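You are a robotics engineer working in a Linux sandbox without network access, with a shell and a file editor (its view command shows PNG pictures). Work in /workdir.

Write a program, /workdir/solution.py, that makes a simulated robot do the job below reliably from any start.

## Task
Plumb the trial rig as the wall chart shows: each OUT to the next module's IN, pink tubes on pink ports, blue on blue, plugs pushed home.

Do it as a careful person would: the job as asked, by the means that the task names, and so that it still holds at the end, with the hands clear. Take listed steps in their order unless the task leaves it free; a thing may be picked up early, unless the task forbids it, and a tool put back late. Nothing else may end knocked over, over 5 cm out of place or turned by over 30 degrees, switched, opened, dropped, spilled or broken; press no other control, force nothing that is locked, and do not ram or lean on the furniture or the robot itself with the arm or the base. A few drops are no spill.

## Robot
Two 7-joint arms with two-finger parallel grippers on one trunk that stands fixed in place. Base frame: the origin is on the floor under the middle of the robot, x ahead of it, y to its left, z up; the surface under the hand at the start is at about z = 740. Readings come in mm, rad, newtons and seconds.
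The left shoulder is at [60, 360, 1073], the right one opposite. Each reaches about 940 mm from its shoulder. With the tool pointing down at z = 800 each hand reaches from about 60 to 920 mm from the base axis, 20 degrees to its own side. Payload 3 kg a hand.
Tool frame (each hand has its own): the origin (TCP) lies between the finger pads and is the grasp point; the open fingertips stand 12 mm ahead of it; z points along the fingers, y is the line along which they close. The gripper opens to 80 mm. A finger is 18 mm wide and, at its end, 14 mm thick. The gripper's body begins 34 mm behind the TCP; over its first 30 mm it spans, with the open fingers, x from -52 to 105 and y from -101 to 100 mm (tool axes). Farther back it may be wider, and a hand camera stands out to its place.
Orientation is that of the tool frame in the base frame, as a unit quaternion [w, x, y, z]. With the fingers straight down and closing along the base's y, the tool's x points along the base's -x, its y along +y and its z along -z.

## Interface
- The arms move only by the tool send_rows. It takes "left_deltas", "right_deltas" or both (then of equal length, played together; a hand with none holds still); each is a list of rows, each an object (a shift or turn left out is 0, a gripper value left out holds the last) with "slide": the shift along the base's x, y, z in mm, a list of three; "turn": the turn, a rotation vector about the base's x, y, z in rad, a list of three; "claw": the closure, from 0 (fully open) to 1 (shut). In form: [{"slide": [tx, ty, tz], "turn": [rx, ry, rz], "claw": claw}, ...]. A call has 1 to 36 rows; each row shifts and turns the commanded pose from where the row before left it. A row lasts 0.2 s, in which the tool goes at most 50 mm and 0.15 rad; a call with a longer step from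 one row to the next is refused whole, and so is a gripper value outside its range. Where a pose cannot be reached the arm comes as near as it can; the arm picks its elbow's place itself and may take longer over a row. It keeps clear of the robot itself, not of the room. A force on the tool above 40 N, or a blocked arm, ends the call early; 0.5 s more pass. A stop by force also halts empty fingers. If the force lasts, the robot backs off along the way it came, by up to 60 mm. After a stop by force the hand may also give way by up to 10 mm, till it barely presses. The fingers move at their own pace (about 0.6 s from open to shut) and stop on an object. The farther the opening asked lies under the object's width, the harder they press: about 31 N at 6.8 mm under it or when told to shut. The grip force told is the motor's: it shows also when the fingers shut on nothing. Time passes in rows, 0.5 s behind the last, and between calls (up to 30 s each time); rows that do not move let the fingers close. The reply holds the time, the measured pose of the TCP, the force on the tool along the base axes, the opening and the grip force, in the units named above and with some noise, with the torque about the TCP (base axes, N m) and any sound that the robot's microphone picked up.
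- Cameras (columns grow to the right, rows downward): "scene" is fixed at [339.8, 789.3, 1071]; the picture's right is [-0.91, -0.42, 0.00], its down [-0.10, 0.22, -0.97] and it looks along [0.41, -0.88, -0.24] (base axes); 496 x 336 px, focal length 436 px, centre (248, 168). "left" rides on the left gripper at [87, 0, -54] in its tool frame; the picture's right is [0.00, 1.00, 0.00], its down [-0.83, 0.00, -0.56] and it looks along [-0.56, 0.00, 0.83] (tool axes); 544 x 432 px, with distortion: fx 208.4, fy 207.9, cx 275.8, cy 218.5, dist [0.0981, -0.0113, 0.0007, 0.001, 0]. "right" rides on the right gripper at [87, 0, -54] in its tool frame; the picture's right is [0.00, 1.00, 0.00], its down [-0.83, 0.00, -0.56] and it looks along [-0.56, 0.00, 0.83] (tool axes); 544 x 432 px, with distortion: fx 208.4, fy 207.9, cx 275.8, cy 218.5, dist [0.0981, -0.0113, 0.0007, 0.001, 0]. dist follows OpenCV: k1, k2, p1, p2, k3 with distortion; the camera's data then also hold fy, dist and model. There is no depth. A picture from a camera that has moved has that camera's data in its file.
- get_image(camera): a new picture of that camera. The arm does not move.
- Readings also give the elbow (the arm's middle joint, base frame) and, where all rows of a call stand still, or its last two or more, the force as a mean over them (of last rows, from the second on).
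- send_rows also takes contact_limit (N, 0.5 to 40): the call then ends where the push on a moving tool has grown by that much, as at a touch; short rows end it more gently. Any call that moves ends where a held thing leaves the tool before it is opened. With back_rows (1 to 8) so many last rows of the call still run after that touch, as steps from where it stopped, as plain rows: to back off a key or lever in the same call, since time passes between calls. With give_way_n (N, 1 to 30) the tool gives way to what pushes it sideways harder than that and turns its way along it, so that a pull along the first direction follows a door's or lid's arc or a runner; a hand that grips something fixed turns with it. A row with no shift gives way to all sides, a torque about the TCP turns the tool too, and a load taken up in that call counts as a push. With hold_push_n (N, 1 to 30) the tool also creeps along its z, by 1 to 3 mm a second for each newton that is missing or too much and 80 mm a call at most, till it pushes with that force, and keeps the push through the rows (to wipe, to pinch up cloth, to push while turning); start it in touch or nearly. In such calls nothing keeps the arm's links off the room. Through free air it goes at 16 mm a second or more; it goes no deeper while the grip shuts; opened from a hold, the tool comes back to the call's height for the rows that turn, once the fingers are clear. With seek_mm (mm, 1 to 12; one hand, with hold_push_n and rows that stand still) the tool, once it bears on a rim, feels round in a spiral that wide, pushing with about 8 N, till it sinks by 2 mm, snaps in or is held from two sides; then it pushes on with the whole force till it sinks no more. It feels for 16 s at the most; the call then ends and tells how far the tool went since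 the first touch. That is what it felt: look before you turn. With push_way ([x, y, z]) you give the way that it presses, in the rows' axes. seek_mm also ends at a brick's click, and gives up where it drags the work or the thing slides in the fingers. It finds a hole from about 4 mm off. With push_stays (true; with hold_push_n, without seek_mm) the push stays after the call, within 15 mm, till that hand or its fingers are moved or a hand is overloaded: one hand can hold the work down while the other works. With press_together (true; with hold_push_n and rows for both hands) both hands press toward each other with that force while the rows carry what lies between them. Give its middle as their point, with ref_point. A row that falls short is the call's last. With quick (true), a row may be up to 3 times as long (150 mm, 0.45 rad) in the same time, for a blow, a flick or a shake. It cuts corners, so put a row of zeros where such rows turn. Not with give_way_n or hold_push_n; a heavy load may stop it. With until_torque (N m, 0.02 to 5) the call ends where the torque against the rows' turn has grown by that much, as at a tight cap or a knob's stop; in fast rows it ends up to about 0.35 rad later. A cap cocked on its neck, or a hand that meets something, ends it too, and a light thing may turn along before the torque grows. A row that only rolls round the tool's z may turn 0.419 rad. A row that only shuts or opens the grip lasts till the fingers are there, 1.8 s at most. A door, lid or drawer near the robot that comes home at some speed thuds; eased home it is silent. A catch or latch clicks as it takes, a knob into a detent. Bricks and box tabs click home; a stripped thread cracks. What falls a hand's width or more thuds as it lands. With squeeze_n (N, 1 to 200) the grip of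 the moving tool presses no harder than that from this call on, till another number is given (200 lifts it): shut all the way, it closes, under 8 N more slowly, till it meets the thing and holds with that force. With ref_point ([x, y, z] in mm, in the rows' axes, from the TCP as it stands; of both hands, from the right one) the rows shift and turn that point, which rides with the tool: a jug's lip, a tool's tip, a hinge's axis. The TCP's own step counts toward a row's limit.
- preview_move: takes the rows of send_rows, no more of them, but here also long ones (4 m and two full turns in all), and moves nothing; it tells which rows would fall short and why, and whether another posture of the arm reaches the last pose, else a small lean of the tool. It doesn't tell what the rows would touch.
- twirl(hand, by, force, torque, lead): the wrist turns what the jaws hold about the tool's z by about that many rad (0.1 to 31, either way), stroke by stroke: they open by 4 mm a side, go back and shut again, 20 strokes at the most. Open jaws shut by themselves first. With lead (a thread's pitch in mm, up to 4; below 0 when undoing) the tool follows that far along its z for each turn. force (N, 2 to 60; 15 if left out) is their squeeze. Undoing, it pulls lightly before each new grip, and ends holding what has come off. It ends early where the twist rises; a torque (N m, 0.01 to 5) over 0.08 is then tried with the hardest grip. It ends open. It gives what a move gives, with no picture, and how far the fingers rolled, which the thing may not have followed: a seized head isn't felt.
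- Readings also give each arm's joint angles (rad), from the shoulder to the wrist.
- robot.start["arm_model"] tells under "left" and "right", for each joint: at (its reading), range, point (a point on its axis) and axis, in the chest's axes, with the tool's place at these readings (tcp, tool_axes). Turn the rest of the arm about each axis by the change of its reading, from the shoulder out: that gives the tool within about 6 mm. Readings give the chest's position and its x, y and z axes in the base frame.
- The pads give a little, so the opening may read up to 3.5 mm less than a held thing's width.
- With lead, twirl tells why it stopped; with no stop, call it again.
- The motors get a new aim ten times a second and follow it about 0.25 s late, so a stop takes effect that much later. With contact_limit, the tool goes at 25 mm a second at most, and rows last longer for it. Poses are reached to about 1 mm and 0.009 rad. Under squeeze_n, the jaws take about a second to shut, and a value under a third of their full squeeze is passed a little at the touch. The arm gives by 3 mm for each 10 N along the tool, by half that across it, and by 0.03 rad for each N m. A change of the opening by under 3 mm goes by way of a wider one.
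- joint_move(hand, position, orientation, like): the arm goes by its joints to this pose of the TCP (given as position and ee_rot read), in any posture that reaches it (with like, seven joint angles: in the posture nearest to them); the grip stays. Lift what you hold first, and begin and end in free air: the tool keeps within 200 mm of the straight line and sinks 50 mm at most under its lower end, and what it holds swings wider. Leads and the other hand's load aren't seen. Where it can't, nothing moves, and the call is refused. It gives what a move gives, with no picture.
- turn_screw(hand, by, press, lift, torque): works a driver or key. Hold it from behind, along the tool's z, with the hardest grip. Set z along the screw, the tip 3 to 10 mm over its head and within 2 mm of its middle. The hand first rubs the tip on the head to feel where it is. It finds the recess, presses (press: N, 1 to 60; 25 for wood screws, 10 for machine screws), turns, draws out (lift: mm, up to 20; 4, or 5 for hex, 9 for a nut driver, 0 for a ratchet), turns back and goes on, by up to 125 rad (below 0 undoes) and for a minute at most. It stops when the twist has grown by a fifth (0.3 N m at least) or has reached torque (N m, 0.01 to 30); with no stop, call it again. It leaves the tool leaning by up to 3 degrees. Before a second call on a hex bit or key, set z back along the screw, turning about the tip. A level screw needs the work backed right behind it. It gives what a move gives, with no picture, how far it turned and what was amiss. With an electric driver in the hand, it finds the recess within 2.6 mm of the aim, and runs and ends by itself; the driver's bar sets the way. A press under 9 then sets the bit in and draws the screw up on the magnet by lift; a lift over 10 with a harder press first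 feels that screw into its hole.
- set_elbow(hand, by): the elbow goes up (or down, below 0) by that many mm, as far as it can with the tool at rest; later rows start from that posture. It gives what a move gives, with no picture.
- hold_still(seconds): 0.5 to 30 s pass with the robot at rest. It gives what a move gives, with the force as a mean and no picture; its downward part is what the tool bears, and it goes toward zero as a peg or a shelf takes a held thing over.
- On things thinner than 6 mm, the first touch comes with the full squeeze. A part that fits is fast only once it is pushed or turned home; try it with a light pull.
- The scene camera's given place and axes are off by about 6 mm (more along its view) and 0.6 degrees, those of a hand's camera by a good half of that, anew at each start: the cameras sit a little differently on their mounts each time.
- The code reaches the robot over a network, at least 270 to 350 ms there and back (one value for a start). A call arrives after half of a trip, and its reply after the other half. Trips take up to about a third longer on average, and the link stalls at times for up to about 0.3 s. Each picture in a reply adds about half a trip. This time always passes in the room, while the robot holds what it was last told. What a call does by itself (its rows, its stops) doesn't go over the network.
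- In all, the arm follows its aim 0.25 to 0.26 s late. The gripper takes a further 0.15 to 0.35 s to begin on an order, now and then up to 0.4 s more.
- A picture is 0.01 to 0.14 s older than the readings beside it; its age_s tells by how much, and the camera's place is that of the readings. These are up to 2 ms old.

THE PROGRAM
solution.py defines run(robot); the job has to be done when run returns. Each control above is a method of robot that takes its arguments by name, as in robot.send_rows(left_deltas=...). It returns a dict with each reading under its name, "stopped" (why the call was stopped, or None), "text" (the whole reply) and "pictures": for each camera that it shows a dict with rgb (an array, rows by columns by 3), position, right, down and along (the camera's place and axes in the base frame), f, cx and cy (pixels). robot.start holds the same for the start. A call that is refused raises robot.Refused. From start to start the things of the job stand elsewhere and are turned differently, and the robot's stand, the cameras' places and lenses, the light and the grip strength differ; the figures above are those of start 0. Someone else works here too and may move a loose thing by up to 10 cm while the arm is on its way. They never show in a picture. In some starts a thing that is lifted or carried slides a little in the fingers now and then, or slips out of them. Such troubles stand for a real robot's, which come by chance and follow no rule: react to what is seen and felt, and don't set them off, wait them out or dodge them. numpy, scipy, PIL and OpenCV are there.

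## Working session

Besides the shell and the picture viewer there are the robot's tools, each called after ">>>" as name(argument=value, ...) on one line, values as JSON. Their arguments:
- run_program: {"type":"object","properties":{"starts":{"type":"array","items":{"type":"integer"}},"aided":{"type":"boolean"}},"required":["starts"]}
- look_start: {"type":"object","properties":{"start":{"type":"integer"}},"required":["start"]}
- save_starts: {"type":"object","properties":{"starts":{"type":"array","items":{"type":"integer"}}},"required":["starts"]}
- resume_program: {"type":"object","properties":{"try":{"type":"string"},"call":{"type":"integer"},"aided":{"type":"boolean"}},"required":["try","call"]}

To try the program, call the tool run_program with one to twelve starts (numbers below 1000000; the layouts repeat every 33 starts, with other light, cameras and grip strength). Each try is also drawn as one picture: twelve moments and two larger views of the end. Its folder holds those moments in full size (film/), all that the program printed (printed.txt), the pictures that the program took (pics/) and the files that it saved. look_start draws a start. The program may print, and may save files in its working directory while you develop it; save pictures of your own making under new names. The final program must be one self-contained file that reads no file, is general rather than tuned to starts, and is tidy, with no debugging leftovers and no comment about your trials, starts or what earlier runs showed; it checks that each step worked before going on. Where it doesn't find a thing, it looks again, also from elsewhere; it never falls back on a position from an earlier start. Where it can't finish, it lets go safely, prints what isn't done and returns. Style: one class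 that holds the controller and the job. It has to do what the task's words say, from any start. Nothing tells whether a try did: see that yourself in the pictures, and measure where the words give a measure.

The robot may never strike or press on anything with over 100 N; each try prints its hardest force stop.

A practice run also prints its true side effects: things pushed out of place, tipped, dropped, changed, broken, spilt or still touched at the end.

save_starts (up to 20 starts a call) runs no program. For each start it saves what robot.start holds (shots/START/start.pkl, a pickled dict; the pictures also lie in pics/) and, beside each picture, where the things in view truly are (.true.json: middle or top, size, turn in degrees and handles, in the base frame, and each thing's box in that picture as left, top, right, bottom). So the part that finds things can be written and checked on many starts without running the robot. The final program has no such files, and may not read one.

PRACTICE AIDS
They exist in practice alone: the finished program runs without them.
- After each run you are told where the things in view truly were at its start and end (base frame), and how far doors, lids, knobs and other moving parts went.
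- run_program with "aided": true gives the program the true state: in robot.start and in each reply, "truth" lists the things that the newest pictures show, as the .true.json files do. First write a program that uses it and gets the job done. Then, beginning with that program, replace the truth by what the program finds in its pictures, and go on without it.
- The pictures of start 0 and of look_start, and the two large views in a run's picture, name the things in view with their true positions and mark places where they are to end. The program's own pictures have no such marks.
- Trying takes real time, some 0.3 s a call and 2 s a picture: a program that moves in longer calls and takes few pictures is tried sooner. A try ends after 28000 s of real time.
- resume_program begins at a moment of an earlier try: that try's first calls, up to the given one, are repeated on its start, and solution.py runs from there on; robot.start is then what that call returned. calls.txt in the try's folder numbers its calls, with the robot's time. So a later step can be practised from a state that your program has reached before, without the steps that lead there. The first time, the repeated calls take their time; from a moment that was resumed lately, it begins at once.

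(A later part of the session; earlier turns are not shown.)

```bash
cd /workdir && cat src/c_vision.py src/d_plugs.py
```

```text
    # ------------------------------------------------------------------ pictures

    def make_view(self, hand, picture):
        """A picture with its camera, balanced so that the bench and the rig are grey."""
        rgb = np.asarray(picture["rgb"], np.float32)
        grey = np.median(rgb[:270].reshape(-1, 3), axis=0)
        rgb = rgb * (grey.mean() / grey)
        red, green, blue = cv2.split(rgb)
        floor = 0.12 * grey.mean()
        return {
            "hand": hand,
            "place": np.asarray(picture["position"], float) - self.camera_bias[hand],
            "axes": np.column_stack([picture[k] for k in ("right", "down", "along")]),
            "focal": np.array([picture["f"], picture.get("fy", picture["f"])]),
            "centre": np.array([picture["cx"], picture["cy"]]),
            "dist": np.asarray(picture.get("dist", np.zeros(5)), float),
            "light": (red + green + blue) / (3 * grey.mean()),
            "pink": np.minimum(red - green, 6 * (blue - green) + floor) / (red + green + floor),
            "blue": (blue - np.maximum(red, green - floor)) / (blue + red + floor),
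        }

    def camera(self, view):
        """The camera's place and axes, corrected for how it sits on its mount."""
        mount = self.mount[view["hand"]]
        turn = cv2.Rodrigues(mount[3:].copy())[0]
        return view["place"] + view["axes"] @ mount[:3], view["axes"] @ turn

    def project(self, view, points):
        """Pixel (column, row) of points in the base frame."""
        place, axes = self.camera(view)
        local = (np.asarray(points) - place) @ axes
        depth = np.maximum(local[..., 2], 1e-3)
        x, y = local[..., 0] / depth, local[..., 1] / depth
        k1, k2, p1, p2, k3 = view["dist"]
        r2 = np.minimum(x * x + y * y, 4.0)
        gain = 1 + r2 * (k1 + r2 * (k2 + r2 * k3))
        column = x * gain + 2 * p1 * x * y + p2 * (r2 + 2 * x * x)
        row = y * gain + p1 * (r2 + 2 * y * y) + 2 * p2 * x * y
        return np.stack([column, row], axis=-1) * view["focal"] + view["centre"]

    @staticmethod
    def sample(image, pixels, outside=0.0):
        """Values of an image at a two-dimensional array of (column, row)."""
        pixels = np.clip(pixels, -9, 9999).astype(np.float32)
        return cv2.remap(image, pixels[..., 0], pixels[..., 1], cv2.INTER_LINEAR,
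                         borderMode=cv2.BORDER_CONSTANT, borderValue=outside)

    def in_clear(self, view, pixels):
        """Which pixels lie in the picture and short of the hand's own fingers."""
        tips = view["place"] + view["axes"] @ FINGERTIPS_IN_CAMERA
        last_row = self.project(view, tips)[1] - 4
        width = view["light"].shape[1]
        return ((pixels[..., 0] > 2) & (pixels[..., 0] < width - 3)
                & (pixels[..., 1] > 2) & (pixels[..., 1] < last_row))

    # ------------------------------------------------------------------ the rig

    def at(self, along, out, height):
        """The point so far along the row of ports, out from the face and over the bench."""
        inward = self.heading(self.rig[2])
        return (np.array([self.rig[0], self.rig[1], self.table]) + height * UP
                + np.multiply.outer(along, np.cross(inward, UP)) - np.multiply.outer(out, inward))

    def rig_coordinates(self, points):
        """How far points lie along the row of ports, and out from the face."""
        cos, sin = np.cos(self.rig[2]), np.sin(self.rig[2])
        x, y = np.moveaxis(np.asarray(points)[..., :2] - self.rig[:2], -1, 0)
        return x * sin - y * cos, -x * cos - y * sin

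    @staticmethod
    def beside_rig(along):
        """How far beyond the rig's nearer end; below zero within its length."""
        return np.abs(along - PORT_OFFSETS[-1] / 2) - PORT_OFFSETS[-1] / 2 - RIG_OVERHANG

    def clearance(self, place, axes):
        """How far the hand in this pose keeps from the rig, its fittings and the plugs in it."""
        points = place + HAND_POINTS @ axes.T
        along, out = self.rig_coordinates(points)
        height = points[:, 2] - self.table
        body = np.maximum(out, height - RIG_HEIGHT)
        fittings = np.maximum(out + RIG_FITTINGS[0], height - RIG_FITTINGS[1])
        room = np.maximum(np.minimum(body, fittings), self.beside_rig(along))
        if self.plugged:
            taken = PORT_OFFSETS[sorted(self.plugged)]
            beside = np.maximum(taken[0] - along, along - taken[-1]) - PLUG_RADIUS
            room = np.minimum(room, np.max([beside, out - 34, height - PORT_HEIGHT - PLUG_RADIUS + 1.5], axis=0))
        return room.min()

    def port(self, index):
        return self.at(PORT_OFFSETS[index], 0.0, PORT_HEIGHT)

    def search_rig(self, views):
        """Finds the row of coloured discs by its spacing; tells whether it was there."""
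        cell, corner = 3.0, np.array([500.0, -600.0])
        x, y = np.meshgrid(corner[0] + cell * np.arange(170), corner[1] + cell * np.arange(400))
        level = np.stack([x, y, np.full_like(x, self.table + PORT_HEIGHT)], axis=-1)
        coloured, seen = np.zeros(x.shape, np.float32), np.zeros(x.shape, np.float32)
        for view in views:
            pixels = self.project(view, level)
            strength = np.clip(np.maximum(view["pink"], view["blue"]) / 0.4, 0, 1)
            weight = self.in_clear(view, pixels) / np.linalg.norm(level - view["place"], axis=-1) ** 8
            weight = (weight * 400.0 ** 8).astype(np.float32)
            coloured += weight * self.sample(strength, pixels)
            seen += weight
        coloured = cv2.GaussianBlur(coloured / (seen + 1e-4), (0, 0), 1.0)
        between = (PORT_OFFSETS[1:] + PORT_OFFSETS[:-1]) / 2
        probes = [(u, 1.0) for u in PORT_OFFSETS] + [(u, -0.7) for u in between]
        probes += [(-35.0, -1.0), (PORT_OFFSETS[-1] + 35, -1.0)]
        cells = np.stack(np.meshgrid(np.arange(170), np.arange(400)), axis=-1)
        best = 0.0
        for yaw in np.radians(np.arange(-30, 30.1, 0.75)):
            step = np.array([np.sin(yaw), -np.cos(yaw)]) / cell
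            score = sum(w * self.sample(coloured, cells + u * step) for u, w in probes)
            row, column = np.unravel_index(score.argmax(), score.shape)
            if score.max() > best:
                best, found = score.max(), np.array([x[row, column], y[row, column], yaw])
        if best > 7.0:
            self.rig = found
        return best > 7.0

    def see_port(self, view, index):
        """(middle in the face's plane, colour) of a port's disc, or None if it is not plain."""
        across = np.cross(self.heading(self.rig[2]), UP)
        steps = np.arange(-22, 22.1, 0.4)
        a, b = np.meshgrid(steps, steps)
        pixels = self.project(view, self.port(index) + a[..., None] * across + b[..., None] * UP)
        if np.ptp(pixels[:, 55], axis=0).max() < 9:
            return None
        near = np.hypot(a, b) < 9
        patches = {c: self.sample(view[c], pixels) for c in COLOURS}
        colour = max(COLOURS, key=lambda c: patches[c][near].mean())
        level = np.percentile(patches[colour][near], 70)
        if level < 0.22:
            return None
        labels = ndimage.label(ndimage.binary_fill_holes(patches[colour] > level / 2))[0]
        blob = labels == np.bincount(labels[near & (labels > 0)]).argmax()
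        contours = cv2.findContours(blob.astype(np.uint8), cv2.RETR_EXTERNAL, cv2.CHAIN_APPROX_NONE)
        rim = steps[contours[0][0][:, 0]]
        fit = np.linalg.lstsq(np.column_stack([2 * rim, np.ones(len(rim))]), (rim ** 2).sum(1), rcond=None)
        radii = np.linalg.norm(rim - fit[0][:2], axis=1)
        if abs(radii.mean() - PORT_RADIUS) > 1.5 or radii.std() > 0.45:
            return None
        return self.port(index) + fit[0][0] * across + fit[0][1] * UP, colour

    def fit_rig(self, views):
        """Fits the rig's place and both cameras' mounts to the ports in the views."""

        def adopt(values):
            self.rig, self.table = values[:3], values[3]
            self.mount = {"left": values[4:10], "right": values[10:]}

        def misfit(values):
            adopt(values)
            errors = [(self.project(view, self.port(indices)) - pixels).ravel()
                      for view, indices, pixels in sightings]
            mounts = values[4:] * np.tile([0.02] * 3 + [10.0] * 3, 2)
            return np.concatenate(errors + [mounts, [0.05 * (values[3] - 740.0)]])

        for _ in range(3):
            sightings, votes = [], np.zeros((len(PORT_OFFSETS), 2))
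            for view in views:
                seen = {i: self.see_port(view, i) for i in range(len(PORT_OFFSETS))}
                indices = [i for i in seen if seen[i]]
                for i in indices:
                    votes[i, COLOURS.index(seen[i][1])] += 1
                if indices:
                    sightings.append((view, indices, self.project(view, [seen[i][0] for i in indices])))
            start = np.concatenate([self.rig, [self.table], self.mount["left"], self.mount["right"]])
            fit = least_squares(misfit, start, loss="soft_l1", f_scale=0.3, x_scale="jac")
            adopt(fit.x)
        self.port_colours = [COLOURS[v.argmax()] if v.any() else None for v in votes]
        return np.median(np.abs(fit.fun))

    # ------------------------------------------------------------------ plugs and tubes

    def coverage(self, view, pixels, centre, axis, outline):
        """How far each pixel is covered by a round, convex part of a plug."""
        side = np.cross(axis, UP)
        side /= np.linalg.norm(side)
        ring = np.outer(np.cos(RING), side) + np.outer(np.sin(RING), np.cross(side, axis))
        points = np.vstack([centre + place * axis + radius * ring for place, radius in outline])
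        points = self.project(view, points)
        hull = points[cv2.convexHull(points.astype(np.float32), returnPoints=False)[:, 0]]
        edges = np.roll(hull, -1, axis=0) - hull
        normals = edges[:, ::-1] * [1, -1] / np.maximum(np.linalg.norm(edges, axis=1), 1e-6)[:, None]
        beyond = (pixels @ normals.T - (hull * normals).sum(1)).max(1)
        return 0.5 - 0.5 * np.tanh(beyond / 1.3)

    def fit_plug(self, views, plug, slack, full_colour=None):
        """Fits a plug's outline to the views; slack is the doubt in x, y, z, yaw and pitch."""
        guess = np.array([*plug["centre"], plug["yaw"], plug["pitch"]])

        def model(view, pixels, values):
            centre, axis = values[:3], self.heading(*values[3:5])
            barrel = self.coverage(view, pixels, centre, axis, BARREL)
            if (self.camera(view)[0] - centre) @ axis < -10:
                barrel = barrel * (1 - self.coverage(view, pixels, centre, axis, NECK))
            return barrel

        def misfit(values):
            errors = [model(view, pixels, values) - seen for view, pixels, seen in patches]
            return np.concatenate(errors + [(values - guess) / slack])

        values = guess
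        for _ in range(2):
            patches = []
            for view in views:
                middle = self.project(view, values[:3])
                reach = 17 * view["focal"][0] / np.linalg.norm(values[:3] - view["place"]) + 4
                steps = np.arange(-int(reach), int(reach) + 1)
                pixels = np.round(middle) + np.stack(np.meshgrid(steps, steps), axis=-1)
                seen = self.sample(view[plug["colour"]], pixels).ravel()
                pixels = pixels.reshape(-1, 2)
                core = model(view, pixels, values) > 0.7
                level = full_colour or (max(np.percentile(seen[core], 70), 0.3) if core.any() else 0.5)
                patches.append((view, pixels, np.clip((seen / level - 0.15) / 0.7, 0, 1)))
            values = least_squares(misfit, values, x_scale=[1, 1, 1, 0.1, 0.1], max_nfev=25, ftol=1e-4).x
        match = []
        for view, pixels, seen in patches:
            drawn = model(view, pixels, values)
            match.append(np.minimum(drawn, seen).sum() / max(drawn.sum(), 1.0))
        return dict(plug, centre=values[:3], yaw=self.wrap(values[3]), pitch=values[4], match=min(match))

    def bench_map(self, views, height=3.5):
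        """The bench from above, a millimetre a cell, each cell from the view that shows it best."""
        x, y = np.meshgrid(*(MAP_CORNER[i] + np.arange(MAP_SIZE[i]) for i in range(2)))
        level = np.stack([x, y, np.full_like(x, self.table + height)], axis=-1)
        layers = {name: np.zeros(x.shape, np.float32) for name in ("light",) + COLOURS}
        nearest, source = np.full(x.shape, np.inf), np.full(x.shape, -1)
        along, out = self.rig_coordinates(level)
        for number, view in enumerate(views):
            pixels = self.project(view, level)
            distance = np.linalg.norm(level - view["place"], axis=-1)
            eye_along, eye_out = self.rig_coordinates(view["place"])
            crossing = eye_along + (along - eye_along) * eye_out / np.maximum(eye_out - out, 1.0)
            hidden = (out < 3) & (np.minimum(self.beside_rig(crossing), self.beside_rig(along)) < 3)
            better = self.in_clear(view, pixels) & ~hidden & (out > -110) & (distance < nearest)
            nearest[better], source[better] = distance[better], number
            for name, layer in layers.items():
                layer[better] = self.sample(view[name], pixels)[better]
        smooth = {name: cv2.GaussianBlur(layer, (0, 0), 1.0) for name, layer in layers.items()}
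        disc = cv2.getStructuringElement(cv2.MORPH_ELLIPSE, (15, 15))
        floor = cv2.morphologyEx(smooth["light"], cv2.MORPH_OPEN, disc)
        ridge = np.clip((smooth["light"] / (floor + 0.05) - 1.02) / 0.25, 0, 1)
        pinkness = np.clip((smooth["pink"] - 0.01) / 0.03, 0, 1)
        chart = {"views": views, "source": source, "ridge": ridge, "floor": floor, "pink tube": ridge * pinkness,
                 "blue tube": ridge * (1 - pinkness) * np.clip((smooth["blue"] + 0.025) / 0.025, 0, 1)}
        for colour in COLOURS:
            chart[colour + " barrel"] = np.clip((layers[colour] - 0.17) / 0.16, 0, 1)
        chart["things"] = np.max([chart[c + kind] for c in COLOURS for kind in (" barrel", " tube")], axis=0)
        return chart

    def read_map(self, layer, points):
        """Values of a map's layer at points (x, y) of the base frame."""
        cells = np.asarray(points)[..., :2] - MAP_CORNER
        flat = cells.reshape(-1, 2)
        values = ndimage.map_coordinates(layer, [flat[:, 1], flat[:, 0]], order=1, prefilter=False)
        return values.reshape(cells.shape[:-1])

    def find_plugs(self, chart):
        """The plugs that lie on the mapped bench."""
        yaws = np.radians(np.arange(0, 360, 10))
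        turns = np.array([[np.cos(yaws), np.sin(yaws)], [-np.sin(yaws), np.cos(yaws)]]).transpose(2, 0, 1)

        def mean_over(layer, spots, lengthwise, crosswise):
            offsets = np.array([(a, b) for a in lengthwise for b in crosswise], float) @ turns
            return self.read_map(layer, spots[:, None, None] + offsets).mean(-1)

        plugs = []
        for colour in COLOURS:
            barrel = chart[colour + " barrel"]
            solid = cv2.erode(barrel, np.ones((5, 5), np.uint8)) > 0.6
            spots = np.argwhere(solid[::2, ::2])[:, ::-1] * 2.0 + MAP_CORNER
            if not len(spots):
                continue
            score = (mean_over(barrel, spots, (-8, -3, 3, 8), (-4, 0, 4))
                     - 0.5 * mean_over(barrel, spots, (-15, 15), (-3, 3))
                     - 0.4 * mean_over(barrel, spots, (-5, 5), (-10, 10))
                     + 0.4 * mean_over(chart["ridge"], spots, (-15, -19, -23), (0,))
                     + 0.4 * mean_over(chart[colour + " tube"], spots, (-24, -30, -36), (0,)))
            best = score.max(1)
            while best.max() > 1.0:
                pick = best.argmax()
                column, row = (spots[pick] - MAP_CORNER).astype(int)
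                view = chart["views"][chart["source"][row, column]]
                plug = {"colour": colour, "centre": np.array([*spots[pick], self.table + PLUG_RADIUS]),
                        "yaw": yaws[score[pick].argmax()], "pitch": 0.0}
                plug = self.fit_plug([view], plug, np.array([3.0, 3.0, 0.05, 0.15, 0.01]))
                pixels = self.project(view, np.column_stack([spots, np.full(len(spots), self.table + 3.5)]))
                covered = self.coverage(view, pixels, plug["centre"], self.heading(plug["yaw"]), BARREL)
                best[(covered > 0.1) | (np.linalg.norm(spots - spots[pick], axis=1) < 5)] = 0
                fresh = all(np.linalg.norm(p["centre"] - plug["centre"]) > 9 for p in plugs)
                around = self.patch(plug["centre"], plug["yaw"], (-30, -15, 0, 15), (-14, 14))
                if fresh and plug["match"] > 0.55 and np.median(self.read_map(chart["floor"], around)) > 0.5:
                    plugs.append(dict(plug, view=view))
        return plugs

    def plug_in_port(self, view, index):
        """How far out from the face the middle of the plug in a port stands, or None if there is no plug."""
        inward = self.heading(self.rig[2])
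        toward_eye = view["place"] - self.port(index)
        toward_eye -= (toward_eye @ inward) * inward
        outs = np.arange(12.0, 34.0, 0.25)
        line = self.port(index) + NECK[0][1] * toward_eye / np.linalg.norm(toward_eye) - np.outer(outs, inward)
        profile = self.sample(view[self.port_colours[index]], self.project(view, line)[None])[0]
        level = np.median(profile[outs < 17])
        barrel_end = outs[np.argmax(np.append(profile[:-1], 0) < level / 2)]
        return barrel_end + BARREL[1][0] if level > 0.18 else None

    def tube_is_at(self, view, place, yaw):
        """Whether a tube runs through this place on the bench."""
        aside = np.arange(-12.0, 12.1, 0.5)
        grid = self.patch(place, yaw, (-6, -3, 0, 3, 6), aside).reshape(len(aside), -1, 2)
        pixels = self.project(view, np.dstack([grid, np.full(grid.shape[:2], self.table + 2.5)]))
        profile = self.sample(view["light"], pixels).mean(1)
        log('   ridge', profile[np.abs(aside) < 4].max() / np.percentile(profile, 30), aside[profile.argmax()])
        return profile[np.abs(aside) < 4].max() > 1.15 * np.percentile(profile, 30)

    def trace_tube(self, chart, plug, others):
        """Follows the tube behind a plug; gives (merit, other plug or None, path) for each way it may end."""
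        evidence = np.maximum(chart[plug["colour"] + " tube"], 0.45 * chart["things"])
        evidence = cv2.GaussianBlur(evidence, (0, 0), 0.8)
        tails = [p["centre"][:2] - PLUG_TAIL * self.heading(p["yaw"])[:2] for p in [plug] + others]
        step, bends = 5.0, np.linspace(-0.44, 0.44, 23)
        shifts = np.repeat([-2.0, 0.0, 2.0], 3)
        paths = (tails[0] + np.outer(shifts, self.heading(plug["yaw"] + np.pi / 2)[:2]))[:, None]
        yaw = plug["yaw"] + np.pi + np.tile([-0.15, 0.0, 0.15], 3)
        merit, bend, ends = np.zeros(9), np.zeros(9), {}
        for count in range(1, int((TUBE_LENGTH + 25) / step)):
            parent = np.repeat(np.arange(len(yaw)), len(bends))
            new_bend = np.tile(bends, len(yaw))
            yaw = yaw[parent] + new_bend
            stride = step * np.column_stack([np.cos(yaw), np.sin(yaw)])
            tips = paths[parent, -1] + stride
            merit = (merit[parent] + self.read_map(evidence, np.stack([tips, tips - stride / 2])).mean(0)
                     - 1.5 * new_bend ** 2 - 6.0 * (new_bend - bend[parent]) ** 2)
            order = np.argsort(-merit)[:2500]
            kinds = np.round(np.column_stack([tips[order] / 2.0, yaw[order] / 0.15])) @ [1e7, 1e3, 1.0]
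            keep = order[np.sort(np.unique(kinds, return_index=True)[1])][:250]
            paths = np.concatenate([paths[parent[keep]], tips[keep, None]], axis=1)
            yaw, merit, bend = yaw[keep], merit[keep], new_bend[keep]
            if count * step < TUBE_LENGTH - 25:
                continue
            if count == int(TUBE_LENGTH / step) - 2 and merit[0] / count > 0.6:
                ends[None] = (merit[0] / count - 1, None, paths[0])
            for number, other in enumerate(others):
                miss = np.linalg.norm(paths[:, -1] - tails[number + 1], axis=1)
                there = np.flatnonzero((miss < 5) & (np.cos(yaw - other["yaw"]) > 0.8))
                if len(there) and merit[there[0]] / count > ends.get(number, (0.45,))[0]:
                    ends[number] = (merit[there[0]] / count, other, paths[there[0]])
        return list(ends.values())

    def find_tubes(self, chart):
        """The loose jumpers, each with its colour, the plugs seen on it and its path."""
        plugs = self.find_plugs(chart)
        links = []
        for plug in plugs:
            others = [p for p in plugs if p is not plug and p["colour"] == plug["colour"]]
            links += [(merit, plug, other, path) for merit, other, path in self.trace_tube(chart, plug, others)]
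        tubes, used = [], set()
        for merit, plug, other, path in sorted(links, key=lambda link: -link[0]):
            ends = [plug, other] if other else [plug]
            along, out = self.rig_coordinates(path)
            fastened = not other and ((out < 12) & (self.beside_rig(along) < 0)).any()
            repeated = not other and any(np.mean(cdist(path, t["path"]).min(1) < 4) > 0.5 for t in tubes)
            if not (fastened or repeated or used & {id(end) for end in ends}):
                used |= {id(end) for end in ends}
                tubes.append({"colour": plug["colour"], "plugs": ends, "path": path, "merit": merit})
        return tubes
```

```bash
cd /workdir && cat src/e_grasp.py
```

```text
    # ------------------------------------------------------------------ handling

    def on_bench(self, point, axes, gap):
        """The TCP at which the fingertips rest on the bench to either side of a point."""
        drop = -12 * axes[2, 2] + 9 * abs(axes[2, 0]) + (gap / 2 + 12) * abs(axes[2, 1])
        lean = -axes[:, 1] * axes[2, 1] * (drop - PLUG_RADIUS)
        return np.array([point[0] + lean[0], point[1] + lean[1], self.table + drop])

    def grip_on_bench(self, hand, place, axes, widths):
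        """Lowers the open fingers till they touch the bench, eases off and shuts them."""
        self.move(hand, (place + 14 * UP, axes), step=12)
        descent = [(place + height * UP, axes) for height in (10.0, 6.0, 3.0, 1.5, 0.5, -0.4, -1.2)]
        touched = self.drive({hand: descent}, step=3, contact_limit=3)
        log('   touch', self.pose(hand)[0] - place, bool(touched))
        if self.pose(hand)[0][2] > place[2] + 2.0:
            raise Trouble("the fingers came down on something")
        self.drive({hand: [(self.pose(hand)[0] + (0.2 if touched else 0.5) * UP, self.aim[hand][1])]})
        log('   eased', self.pose(hand)[0] - place)
        self.grip(hand, widths)

    def barrel_grip(self, plug):
        """(place, axes, gap) for taking a lying plug clear of the rig, or None."""
        toward_face = np.sign(self.wrap(self.rig[2] - plug["yaw"]))
        ways = product(np.arange(0, 0.45, 0.04), GRIP_TILTS, (0.0, 0.05, 0.09))
        for skew, tilt, roll in sorted(ways, key=lambda way: way[0] + 3 * way[0] ** 2 + way[1] + 1.5 * way[2]):
            yaw, gap = plug["yaw"] + toward_face * skew, 18.5 + 22 * skew
            axes = self.tool_axes(yaw, tilt, toward_face * roll)
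            place = self.on_bench(plug["centre"] - GRIP_BEHIND * self.heading(yaw), axes, gap)
            if self.clearance(place, axes) > 3.5:
                return place, axes, gap
        return None

    def take_plug(self, hand, plug, carry_height):
        """Takes a plug that lies on the bench, after a second look at it from close by."""
        place, axes, gap = self.barrel_grip(plug)
        self.work_with(hand, (place + 115 * UP, axes), (place + 40 * UP, axes), gap=gap)
        plug = self.fit_plug([self.look(hand)], plug, np.array([4.0, 4.0, 0.05, 0.1, 0.002]))
        log('   plug', rc(self, plug), truth_near(self, plug), 'tilt/roll', np.degrees(axes[2, :2]), 'gap', gap)
        way = self.barrel_grip(plug)
        if plug["match"] < 0.55 or way is None or np.linalg.norm(way[0] - place) > 7:
            raise Trouble("the plug is not where it was seen")
        self.grip_on_bench(hand, *way[:2], PLUG_WIDTHS)
        self.note_plug(hand, plug["colour"], plug["centre"], way[:2], carry_height)

    def note_plug(self, hand, colour, centre, home, carry_height):
        """Notes how the plug just gripped sits in the fingers, and where it may be laid down."""
        place, axes = self.pose(hand)
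        forward = np.cross(axes[:, 1], UP)
        self.held = {"hand": hand, "widths": PLUG_WIDTHS, "home": home, "carry height": carry_height,
                     "colour": colour, "centre": (centre - place) @ axes * [1, 0, 1],
                     "axis": forward @ axes / np.linalg.norm(forward)}

    def lift(self, height, step):
        hand = self.held["hand"]
        place, axes = self.aim[hand]
        self.move(hand, (np.array([place[0], place[1], self.table + height]), axes), step=step)

    def put_back(self):
        """Lowers the held jumper to the bench again."""
        hand, (place, axes) = self.held["hand"], self.held["home"]
        here, level = self.aim[hand], self.table + self.held["carry height"]
        route = [(np.append(here[0][:2], level), here[1]), (np.append(place[:2], level), axes),
                 (place + 14 * UP, axes)]
        if not self.drive({hand: route}, step=25):
            self.drive({hand: [(place + 2 * UP, axes)]}, step=2, contact_limit=3)

    def check_held(self):
        """Looks at how the plug sits in the fingers, and allows for it if it has slid."""
        held = self.held
        view = self.look(held["hand"])
        place, axes = self.pose(held["hand"])
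        axis = axes @ held["axis"]
        guess = {"colour": held["colour"], "centre": place + axes @ held["centre"],
                 "yaw": np.arctan2(axis[1], axis[0]), "pitch": np.arcsin(axis[2])}
        plug = self.fit_plug([view], guess, np.array([0.5, 0.5, 2.0, 0.02, 0.1]), full_colour=0.25)
        centre, axis = (plug["centre"] - place) @ axes * [1, 0, 1], self.heading(guess["yaw"], plug["pitch"]) @ axes
        log('   held', held["centre"], '->', centre, 'pitch', guess["pitch"] * 57.3, plug["pitch"] * 57.3, plug["match"], truth_held(self, held["hand"]))
        if np.linalg.norm(centre - held["centre"] + PLUG_TIP * (axis - held["axis"])) > 2.5:
            held.update(centre=centre, axis=axis)
            log('   ADOPT')
        if plug["match"] < 0.6 or held["centre"][2] > 14 or not 0.1 < self.levelling_tilt() < 0.6:
            raise Trouble("the plug sits badly in the fingers")

    def levelling_tilt(self):
        """The hand's tilt at which the held plug lies level."""
        return np.arctan2(self.held["axis"][2], -self.held["axis"][0])

    def insertion_axes(self):
        return self.tool_axes(self.rig[2], self.levelling_tilt())

    def insert(self, index):
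        """Pushes the held plug into a port till it snaps home, and lets go of it."""
        hand, inward = self.held["hand"], self.heading(self.rig[2])
        for _ in range(3):
            self.move(hand, (self.at(PORT_OFFSETS[index], 75, 39), self.insertion_axes()), step=20)
            self.check_held()
            axes, tip = self.insertion_axes(), self.held["centre"] + PLUG_TIP * self.held["axis"]
            place = self.port(index) - axes @ tip
            self.move(hand, (place - 40 * inward, axes), (place - 12 * inward, axes), step=15)
            self.move(hand, (place - 3 * inward, axes), step=5)
            self.heard = ""
            self.send(**{hand + "_deltas": [{}] * 6}, hold_push_n=15, seek_mm=5, push_way=inward.tolist())
            self.track(hand, 1.0)
            place, axes = self.pose(hand)
            log('   insert', index, (place + axes @ tip - self.port(index)) @ self.tool_axes(self.rig[2], 0) * [-1, 1, -1], self.heard)
            if "snap" in self.heard:
                self.plugged[index] = PLUG_HOME
                self.let_go(hand)
                return
            self.move(hand, (place - 15 * inward, axes), step=5)
        raise Trouble("a plug would not go into its port")

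    def unplug(self, index):
        """Draws a plug out of its port again and keeps it in the fingers."""
        hand, inward = self.hand_for(self.port(index)), self.heading(self.rig[2])
        axes = self.tool_axes(self.rig[2], GRIP_TILTS[0])
        centre = self.port(index) - self.plugged[index] * inward
        place = centre - (GRIP_BEHIND + 0.5) * inward + 7 * UP
        self.work_with(hand, (place + 120 * UP - 35 * inward, axes), (place + 30 * UP - 3 * inward, axes), gap=20)
        self.move(hand, (place + 14 * UP, axes), step=12)
        self.drive({hand: [(place, axes)]}, step=2.5, contact_limit=4)
        self.grip(hand, PLUG_WIDTHS)
        home = self.on_bench(self.at(min(PORT_OFFSETS[index] + 70, PORT_OFFSETS[-4]), 120, 0), axes, 12), axes
        self.note_plug(hand, self.port_colours[index], centre, home, HANGING_HEIGHT)
        del self.plugged[index]
        self.move(hand, (self.pose(hand)[0] - 14 * inward, axes), step=3)
        self.move(hand, (self.at(PORT_OFFSETS[index], 80, 75), axes), step=15)

    def let_go(self, hand):
        """Opens the fingers a little and draws the hand up, away from the rig."""
        self.held = None
        self.set_gap(hand, 19)
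        place, axes = self.pose(hand)
        back = -self.heading(self.rig[2]) * (self.rig_coordinates(place)[1] < 45)
        rise = max(self.table + 150 - place[2], 25.0)
        self.drive({hand: [(place + 20 * UP + 8 * back, axes), (place + rise * UP + 35 * back, axes)]}, step=30)

    def pinch_way(self, chart, tube):
        """The best way to pinch a tube: a clear spot on one of its legs, well back from the plug."""
        path = tube["path"]
        covered = np.mean(self.read_map(chart[tube["colour"] + " tube"], path) < 0.3)
        ways = []
        for i in range(5, len(path) - 5):
            run = (path[i - 2] - path[i + 2]) * (1 if i < len(path) / 2 else -1)
            toward_plug = np.arctan2(run[1], run[0])
            yaw = self.wrap(2 * toward_plug) / 2
            axes = self.tool_axes(yaw, 0.0)
            place = self.on_bench(path[i], axes, 17)
            fingers = self.patch(place, yaw, np.arange(-10, 11, 2), np.r_[-24:-7:2, 8:25:2])
            unknown = self.read_map(chart["floor"], fingers) < 0.5
            crowding = np.mean(self.read_map(chart["things"], fingers) + unknown)
            on_tube = self.read_map(chart[tube["colour"] + " tube"], path[i - 1:i + 2]).mean()
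            chord = path[-1 - i] - path[i]
            cost = (20 * crowding + abs(min(i, len(path) - 1 - i) - 10) / 10 + abs(yaw) / 2 + 5 * covered
                    + 2 * (1 - on_tube) + sum(np.linalg.norm(place - miss) < 15 for miss in self.misses))
            if self.clearance(place, axes) > 8:
                ways.append({"cost": cost, "place": place, "axes": axes,
                             "side": np.sign(run[0] * chord[1] - run[1] * chord[0]),
                             "laid axes": self.tool_axes(np.clip(yaw - toward_plug, -1.6, 1.6), 0.0)})
        return min(ways, key=lambda way: way["cost"], default=None)

    def parking_spot(self, chart, hand):
        """The freest spot at the bench's front that this hand reaches, near the middle if it can be."""

        def cost(spot):
            area = self.patch(spot, 0.0, np.arange(-85, 106, 3), np.arange(-57, 58, 3))
            return 300 * self.read_map(chart["things"], area).mean() + abs(spot[1]) / 1000

        spots = [np.array([PARKING_X, y]) for y in np.arange(-380.0, 381.0, 10.0) if self.reaches(hand, y)]
        return min(spots, key=cost)

    def park(self, chart, way):
        """Lifts a jumper by its tube and lays it down at the bench's front, its plugs toward the rig."""
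        place, axes = way["place"], way["axes"]
        hand = self.hand_for(place)
        spot = self.parking_spot(chart, hand)
        log('  park', way["cost"], place, '->', spot, way["side"])
        self.work_with(hand, (place + 115 * UP, axes), (place + 40 * UP, axes), gap=17)
        self.misses.append(place)
        if not self.tube_is_at(self.look(hand), place, np.arctan2(-axes[1, 0], -axes[0, 0])):
            raise Trouble("the tube is no longer where it was")
        self.grip_on_bench(hand, place, axes, TUBE_WIDTHS)
        self.misses.pop()
        self.held = {"hand": hand, "widths": TUBE_WIDTHS, "home": (place, axes), "carry height": 200.0}
        self.lift(200.0, step=30)
        axes, aside = way["laid axes"], np.array([0.0, way["side"], 0.0])
        down = self.on_bench(spot, axes, 4) - 25 * aside + 2 * UP
        self.move(hand, (down + [30, 0, 186] + 60 * aside, axes))
        stations = (down + [15, 0, 100] + 60 * aside, down + 20 * UP + 15 * aside, down)
        self.move(hand, *[(station, axes) for station in stations], step=25)
        self.let_go(hand)
```

```bash
cd /workdir && cat src/f_job.py; cat build.py; cat tail.py; cat dev_hooks.py dev_run.py
```

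```text
    # ------------------------------------------------------------------ the job

    def find_rig(self):
        """Finds the ports, and calibrates both hand cameras on them."""
        views = []
        for out, height, spread in ((170, 290, 160), (230, 340, 230), (130, 260, 130)):
            views += self.look_with_both(out, height, 0.1, spread=spread)
            if not self.search_rig(views):
                continue
            self.fit_rig(views)
            if not all(self.port_colours):
                continue
            views += self.look_with_both(160, 190, 0.15, yaw=0.55, spread=150)
            views += self.look_with_both(160, 190, 0.15, yaw=-0.55, spread=230)
            views += self.look_with_both(180, 130, 0.4, spread=160)
            views += self.look_with_both(110, 230, -0.1, spread=160)
            if self.fit_rig(views) < 0.4 and all(self.port_colours):
                log('rig', self.rig[:2], self.rig[2] * 57.3, self.table, len(views), ''.join(c[0] for c in self.port_colours))
                return
        raise Trouble("the rig's ports were not found")

    def connections(self):
        """(OUT, IN) pairs from left to right: a module's OUTs stand next to the following one's INs."""
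        pairs = []
        for first in range(0, len(PORT_OFFSETS), 4):
            pairs += [(out, into) for into in (first + 2, first + 3) for out in (first, first + 1)
                      if self.port_colours[out] == self.port_colours[into]]
        return pairs

    def survey(self, variant):
        """Maps the bench and finds the loose jumpers on it."""
        out, spread = SURVEYS[variant % len(SURVEYS)]
        views = self.look_with_both(out, 280, -0.05, spread=spread)
        views += self.look_with_both(out + 230, 280, -0.1, spread=spread)
        for hand in HANDS:
            self.reset_posture(hand)
        chart = self.bench_map(views)
        tubes = self.find_tubes(chart)
        log('  survey', [(t['colour'][0], len(t['plugs']), *np.round(self.rig_coordinates(t['path'].mean(0))).astype(int).tolist()) for t in tubes])
        return chart, tubes

    def landing(self, first):
        """Where along the row a jumper's other plug is to land: past the tubes already in, before the rig."""
        past = [PORT_OFFSETS[first] + 115] + [PORT_OFFSETS[i] + 58 for i in self.plugged if i < first + 4]
        return min(max(past), PORT_OFFSETS[-1] + 15)

    def free_plug(self, chart, tube, tubes, hand):
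        """A jumper's left plug, if the hand can take it as it lies."""
        if len(tube["plugs"]) < 2 or any(cdist(tube["path"], t["path"]).min() < 4 for t in tubes if t is not tube):
            return None
        plug, other = sorted(tube["plugs"], key=lambda p: -p["centre"][1])
        fingers = self.patch(plug["centre"], plug["yaw"], np.arange(-18, 7, 2), np.r_[-24:-11:2, 12:25:2])
        along = self.rig_coordinates(plug["centre"])[0]
        free = (self.read_map(chart["things"], fingers).mean() < 0.01 and plug["match"] > 0.75
                and max(abs(plug["yaw"]), abs(other["yaw"])) < 0.9
                and (plug["centre"][0] < PARKING_X + 120 or self.beside_rig(along) < -35)
                and all(np.linalg.norm(plug["centre"] - miss) > 8 for miss in self.misses)
                and self.reaches(hand, plug["centre"][1]) and self.barrel_grip(plug) is not None)
        return plug if free else None

    def fetch(self, first):
        """Clears the bench before a port, and takes a jumper of its colour by one plug."""
        colour, hand = self.port_colours[first], self.hand_for(self.port(first))
        loose = (len(PORT_OFFSETS) - len(self.plugged)) // 2

        def in_the_way(tube):
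            along, out = self.rig_coordinates(np.vstack([tube["path"]] + [p["centre"][:2] for p in tube["plugs"]]))
            return ((along < self.landing(first) + 50) & (out < WORKING_DEPTH)).any()

        doubts = 0
        for _ in range(16):
            chart, tubes = self.survey(self.variant)
            if len(tubes) < loose and doubts < len(SURVEYS) - 1:
                doubts += 1
                self.variant += 1
                continue
            fitting = [t for t in tubes if t["colour"] == colour]
            ready = [(t, self.free_plug(chart, t, tubes, hand)) for t in fitting]
            tube, plug = max([pair for pair in ready if pair[1]], default=(None, None),
                             key=lambda pair: pair[1]["centre"][1] + 250 * in_the_way(pair[0]))
            to_move = [t for t in tubes if t is not tube and in_the_way(t)]
            if plug and not to_move:
                self.misses.append(plug["centre"])
                self.take_plug(hand, plug, HANGING_HEIGHT)
                self.misses.pop()
                return
            ways = [way for way in (self.pinch_way(chart, t) for t in to_move or fitting) if way]
            if not ways:
                self.variant += 1
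                raise Trouble(f"no {colour} jumper can be taken")
            self.park(chart, min(ways, key=lambda way: way["cost"]))
        raise Trouble("the bench could not be cleared")

    def lay_and_insert(self, first):
        """Lowers the hanging jumper so that its other plug lands beside the ports, and plugs this one in."""
        hand, along, over = self.held["hand"], PORT_OFFSETS[first], self.landing(first) - 25
        self.lift(HANGING_HEIGHT, step=30)
        axes = self.insertion_axes()
        self.move(hand, (self.at(over, 90, HANGING_HEIGHT - 10), axes))
        stations = ((over, 70, 170), (over - 20, 65, 100), (along + 30, 68, 75), (along, 70, 75))
        self.move(hand, *[(self.at(*station), axes) for station in stations], step=25)
        self.insert(first)

    def find_other_plug(self, first, hand):
        """The free plug of the jumper that hangs from a port."""
        colour, along = self.port_colours[first], PORT_OFFSETS[first]
        bend = self.at(along + 25, 145, 0)
        for ahead, out, height in ((95, 140, 180), (60, 110, 220)):
            self.work_with(hand, self.viewpoint(along + ahead, out, height, 0.05), gap=80)
            chart = self.bench_map([self.look(hand)])
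            loose = [p["centre"] for t in self.find_tubes(chart) if len(t["plugs"]) == 2 for p in t["plugs"]]
            plugs = [p for p in self.find_plugs(chart) if p["colour"] == colour
                     and all(np.linalg.norm(p["centre"] - centre) > 5 for centre in loose)]
            log('  other', [rc(self, p) for p in plugs])
            strays = [np.linalg.norm(p["centre"] - 130 * self.heading(p["yaw"]) - bend) for p in plugs]
            if plugs and min(strays) < 75:
                return plugs[np.argmin(strays)]
        raise Trouble("the jumper's other plug was not found")

    def insert_other_plug(self, first, second):
        """Takes the free plug of the jumper that hangs from one port, and plugs it into the other."""
        hand = self.hand_for(self.port(second))
        plug = self.find_other_plug(first, hand)
        along = self.rig_coordinates(plug["centre"])[0]
        beside = along - max(PORT_OFFSETS[i] for i in self.plugged if i < first + 4)
        if beside < 24 or self.beside_rig(along) > 18 or self.barrel_grip(plug) is None:
            raise Trouble("the jumper's other plug lies badly")
        self.take_plug(hand, plug, CARRY_HEIGHT)
        self.lift(CARRY_HEIGHT, step=15)
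        self.insert(second)

    def joined(self, *ports):
        return all(self.plugged.get(i, np.inf) < PLUG_PROUD for i in ports)

    def connect(self, first, second):
        """Joins two ports with a jumper, going on from whatever state they are in."""
        tries = 0
        for _ in range(24):
            if self.joined(first, second) or self.reading["t"] > TIME_ALLOWED:
                return
            proud = [i for i in (first, second) if i in self.plugged and not self.joined(i)]
            try:
                if proud:
                    self.unplug(proud[0])
                    self.insert(proud[0])
                elif second in self.plugged:
                    self.unplug(second)
                    self.make_safe()
                elif first not in self.plugged:
                    tries = 0
                    self.fetch(first)
                    self.lay_and_insert(first)
                else:
                    tries += 1
                    self.finish_or_lay_anew(first, second, tries)
            except Trouble as trouble:
                print(f"Ports {first + 1} and {second + 1}: {trouble}.")
                log('TROUBLE', first, second, trouble)
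                self.make_safe()
                self.inspect()

    def finish_or_lay_anew(self, first, second, tries):
        """Tries twice for the other plug, then lays the jumper anew, and at last returns it to the bench."""
        if tries % 3:
            self.insert_other_plug(first, second)
            return
        self.unplug(first)
        if tries == 3:
            self.lay_and_insert(first)
        else:
            self.make_safe()

    def make_safe(self):
        """Lays down whatever is held, and brings both hands up."""
        if self.held and self.gap(self.held["hand"]) > TUBE_WIDTHS[0]:
            self.put_back()
        holder = self.held and self.held["hand"]
        for hand in HANDS:
            if hand == holder or self.pose(hand)[0][2] < self.table + 140:
                self.let_go(hand)

    def rest(self, hand):
        """Takes a hand up and to its own side, out of the way."""
        place = np.array([430.0, 500.0 if hand == "left" else -500.0, self.table + 280])
        if np.linalg.norm(self.aim[hand][0] - place) > 20:
            self.drive({hand: [(place, self.tool_axes(0.0, 0.0))]})

    def work_with(self, hand, *route, **options):
        """Takes one hand along a route, with the other one at rest."""
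        self.rest(HANDS[1 - HANDS.index(hand)])
        self.move(hand, *route, **options)

    def inspect(self):
        """Looks at which ports hold a plug and how deep; looks again from elsewhere if that is a surprise."""
        found = {}
        for out, height, spread in ((110, 230, 150), (125, 210, 180)):
            views = self.look_with_both(out, height, -0.1, spread=spread)
            for i in range(len(PORT_OFFSETS)):
                depth = self.plug_in_port(views[2 * i // len(PORT_OFFSETS)], i)
                if depth is not None:
                    found[i] = min(depth, found.get(i, np.inf))
            log('  ends', [round(float(found[i]), 1) if i in found else None for i in range(16)], 'CHANGED' if set(found) != set(self.plugged) else '')
            if found.keys() == self.plugged.keys() and all(depth < PLUG_PROUD for depth in found.values()):
                break
        self.plugged = found

    def plumb(self):
        """Does the job, leaves the hands clear and says what is not done."""
        try:
            self.find_rig()
            for _ in range(3):
                for first, second in self.connections():
                    log('CONNECT', first, second)
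                    self.connect(first, second)
                self.inspect()
                if self.joined(*range(len(PORT_OFFSETS))):
                    break
        except (Trouble, self.robot.Refused) as trouble:
            print(f"Stopped: {trouble}.")
            for hand in HANDS:
                self.track(hand, 1.0)
        self.make_safe()
        for hand in HANDS:
            self.rest(hand)
        undone = [str(i + 1) for i in range(len(PORT_OFFSETS)) if not self.joined(i)]
        log('DONE', sorted(self.plugged))
        print(f"Not done: no plug is home in ports {', '.join(undone)}." if undone else "All plugs are home.")
import glob,sys,re
src=''.join(open(p).read() for p in sorted(glob.glob('/workdir/src/*.py')))
clean=''.join(l for l in src.splitlines(True) if not re.match(r'\s*log\(',l))
open('/workdir/core.py','w').write(clean)
if sys.argv[1:]==['final']:
    open('/workdir/solution.py','w').write(clean+open('/workdir/tail.py').read())
elif len(sys.argv)>1:
    open('/workdir/solution.py','w').write(src+''.join(open(p).read() for p in sys.argv[1:]))


def run(robot):
    Plumber(robot).plumb()

import time as _time, pickle as _pickle
np.set_printoptions(precision=1,suppress=True,linewidth=220)
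_LOG=open('log.txt','w')
def log(*a):
    _LOG.write(' '.join(str(round(float(x),2)) if isinstance(x,(float,np.floating)) else str(x) for x in a)+'\n'); _LOG.flush()
class Spy:
    def __init__(s,robot):
        s.r=robot; s.start=robot.start; s.Refused=robot.Refused; s.n=0; s.truth=robot.start.get('truth'); s.pics=[]
    def __getattr__(s,k):
        f=getattr(s.r,k)
        def g(**kw):
            r=f(**kw); s.n+=1
            if r.get('truth'): s.truth=r['truth']
            if k=='get_image':
                log('  #%d img %s'%(s.n,kw['camera']))
                c=dict(r['pictures'][kw['camera']]); cv2.imwrite('v%03d.png'%s.n,np.ascontiguousarray(c.pop('rgb')[:,:,::-1])); _pickle.dump((kw['camera'],c,s.state(),s.truth),open('v%03d.pkl'%s.n,'wb'))
            elif 'left_position' in r:
                hs=[h for h in HANDS if h+'_deltas' in kw or kw.get('hand')==h]
                ex=[x[:90] for x in r['text'].split('\n') if not x.startswith(('t:','left_','right_','chest','left joints','right joints'))]
                log('  #%d t%.0f'%(s.n,r['t']),*['%s %s F%s g%.1f'%(h[0],r[h+'_position'],r[h+'_ft_force'],r[h+'_finger_gap']) for h in hs],*ex)
            return r
        return g
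    def attach(s,p):
        s.state=lambda:dict(rig=p.rig,table=p.table,mount=dict(p.mount),bias=p.camera_bias,reading={k:v for k,v in p.reading.items() if k not in('pictures','arm_model')},colours=p.port_colours,more=dict(plugged=dict(p.plugged),held=p.held,misses=list(p.misses),variant=p.variant))
def plugs_true(spy):
    T=spy.truth if isinstance(spy.truth,list) else (spy.truth or {}).get('things',[])
    return [t for t in T if 'plug' in t['name']]
def truth_near(p,q):
    T=plugs_true(p.robot)
    if not T: return ''
    t=min(T,key=lambda t:np.linalg.norm(q['centre']-t['centre']))
    d=q['centre']-t['centre']
    if np.linalg.norm(d)>15: return ''
    return 'err %s %.0f'%(d,p.wrap(q['yaw']-np.radians(t['yaw']+90))*57.3)
def rc(p,q):
    a,o=p.rig_coordinates(q['centre']); return '(%s a%.0f o%.0f h%.0f yaw%.0f p%.0f m%.2f)'%(q['colour'],a,o,q['centre'][2]-p.table,p.wrap(q['yaw']-p.rig[2])*57.3,q['pitch']*57.3,q['match'])
def truth_held(p,hand):
    place,ax=p.pose(hand)
    return ['true %s tilt %d'%((t['centre']-place)@ax,t['tilt']) for t in plugs_true(p.robot) if np.linalg.norm(t['centre']-place)<25]
def run(robot):
    spy=Spy(robot); p=Plumber(spy); spy.attach(p)
    p.plumb()
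```

```bash
cd /workdir && cat st2.py; cat st1.py; cat summ.sh; cat exp6.py; ls runs | tail -30
```

```text
import glob,re,sys,numpy as np
np.set_printoptions(precision=1,suppress=True,linewidth=200)
f=lambda s:np.array([float(x) for x in s.split()])
R=[]
for d in sorted(sum([glob.glob(f'runs/{r}_start*') for r in sys.argv[1:]],[])):
    rows=[];prev=None;acted=None
    for l in open(d+'/log.txt'):
        m=re.match(r"   held \[(.*?)\] -> \[(.*?)\] pitch (\S+) (\S+) (\S+) \[(?:'true \[(.*?)\] tilt (\d+))?",l)
        if m:
            e,g=f(m[1]),f(m[2]);t=f(m[6]) if m[6] else np.full(3,np.nan);tt=float(m[7])-90 if m[7] else np.nan
            rows.append([*e,*(g-e),float(m[4]),float(m[5]),*(t-e),tt])
            if np.linalg.norm(g-e)>1.6 or abs(float(m[4]))>6 or float(m[5])<0.82 or np.linalg.norm(t-e)>2.6: print(d[-8:],l.strip())
    R+=rows
R=np.array(R);print(len(R));print('mean',np.nanmean(R,0));print('sd',np.nanstd(R,0))
ok=~np.isnan(R[:,8]);print('meas-true',(R[ok,3:6]-R[ok,8:11]).mean(0),(R[ok,3:6]-R[ok,8:11]).std(0),np.median(R[ok,6]-R[ok,11]),np.percentile(np.abs(R[ok,6]-R[ok,11]),[50,90,99]))
import glob,re,sys,numpy as np,collections
from core import PORT_OFFSETS as P
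D=collections.defaultdict(list)
for d in sorted(sum([glob.glob(f'runs/{r}_start*') for r in sys.argv[1:]],[])):
    first=None;prev=''
    for l in open(d+'/log.txt'):
        if l.startswith('  #'): continue
        if l.startswith('CONNECT'): first=int(l.split()[1])
        m=re.match(r'   plug \(\w+ a(-?\d+) o(-?\d+) h\d+ yaw(-?\d+)',l)
        if m and prev.startswith('  other') and fresh:
            D[first].append((int(m[1])-int(P[first]),int(m[2]),int(m[3]))); fresh=False
        if l.startswith('   insert') and 'snap' in l: fresh=True
        prev=l
for k in sorted(D): print(k,' '.join('%d/%d/%d'%x for x in D[k]))
#!/bin/bash
for d in $(ls -d runs/$1_start* | sort -t t -k3 -n); do echo "$d parks $(grep -c '^  park' $d/log.txt) surveys $(grep -c '^  survey' $d/log.txt) adopt $(grep -c ADOPT $d/log.txt) nosnap $(grep '^   insert' $d/log.txt | grep -vc snap) trouble $(grep -c TROUBLE $d/log.txt) changed $(grep -c CHANGED $d/log.txt) $(grep '^rig' $d/log.txt) done $(grep DONE $d/log.txt | tr -cd , | wc -c)+1 max $(grep '^  ends' $d/log.txt | tail -1 | grep -oE '[0-9]+\.[0-9]' | sort -n | tail -1)"; done
def run(robot):
    spy,p=resumed(robot)
    hand='right'; first=13; along=PORT_OFFSETS[first]
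    print(p.pose(hand)[0],p.gap(hand))
    def show(tag):
        r=robot.get_image(camera='scene'); T=r['truth']; T=T if isinstance(T,list) else T['things']
        P=[t for t in T if 'pink luer' in t['name'] and abs(t['centre'][2]-785)+0*1>-1][:2]
        a,o=p.rig_coordinates(p.pose(hand)[0])
        t=max(P,key=lambda t:np.linalg.norm(np.array(t['centre'])-p.pose(hand)[0]))
        ta,to=p.rig_coordinates(np.array(t['centre']))
        print(tag,'hand %.0f %.0f %.0f'%(a-along,o,p.pose(hand)[0][2]-740),'| trail %.0f %.0f %.0f yaw %.0f tilt %.0f'%(ta-along,to,t['centre'][2]-740,p.wrap(np.radians(t['yaw']+90)-p.rig[2])*57.3,t.get('tilt',0)))
    p.lift(HANGING_HEIGHT,step=30); axes=p.insertion_axes()
    over=p.landing(first)-25
    p.move(hand,(p.at(over,90,245),axes))
    for k in range(6): show('hang')
    for st in ((over,85,225),(over,80,205),(over,75,185),(over,70,170),(over-7,68,147),(over-14,66,123),(over-20,65,100),(along+30,68,75),(along,70,75),(along,75,39),(along,45,52),(along,28,52)):
        p.move(hand,(p.at(*st),axes),step=25); show('st')
013_start0
014_start0
014_start1
014_start2
015_start10
015_start11
015_start12
015_start13
015_start14
015_start3
015_start4
015_start5
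015_start6
015_start7
015_start8
015_start9
016_start11
017_start15
017_start16
017_start17
017_start18
017_start19
017_start20
017_start21
017_start22
017_start23
017_start24
017_start25
017_start26
018_start21
```

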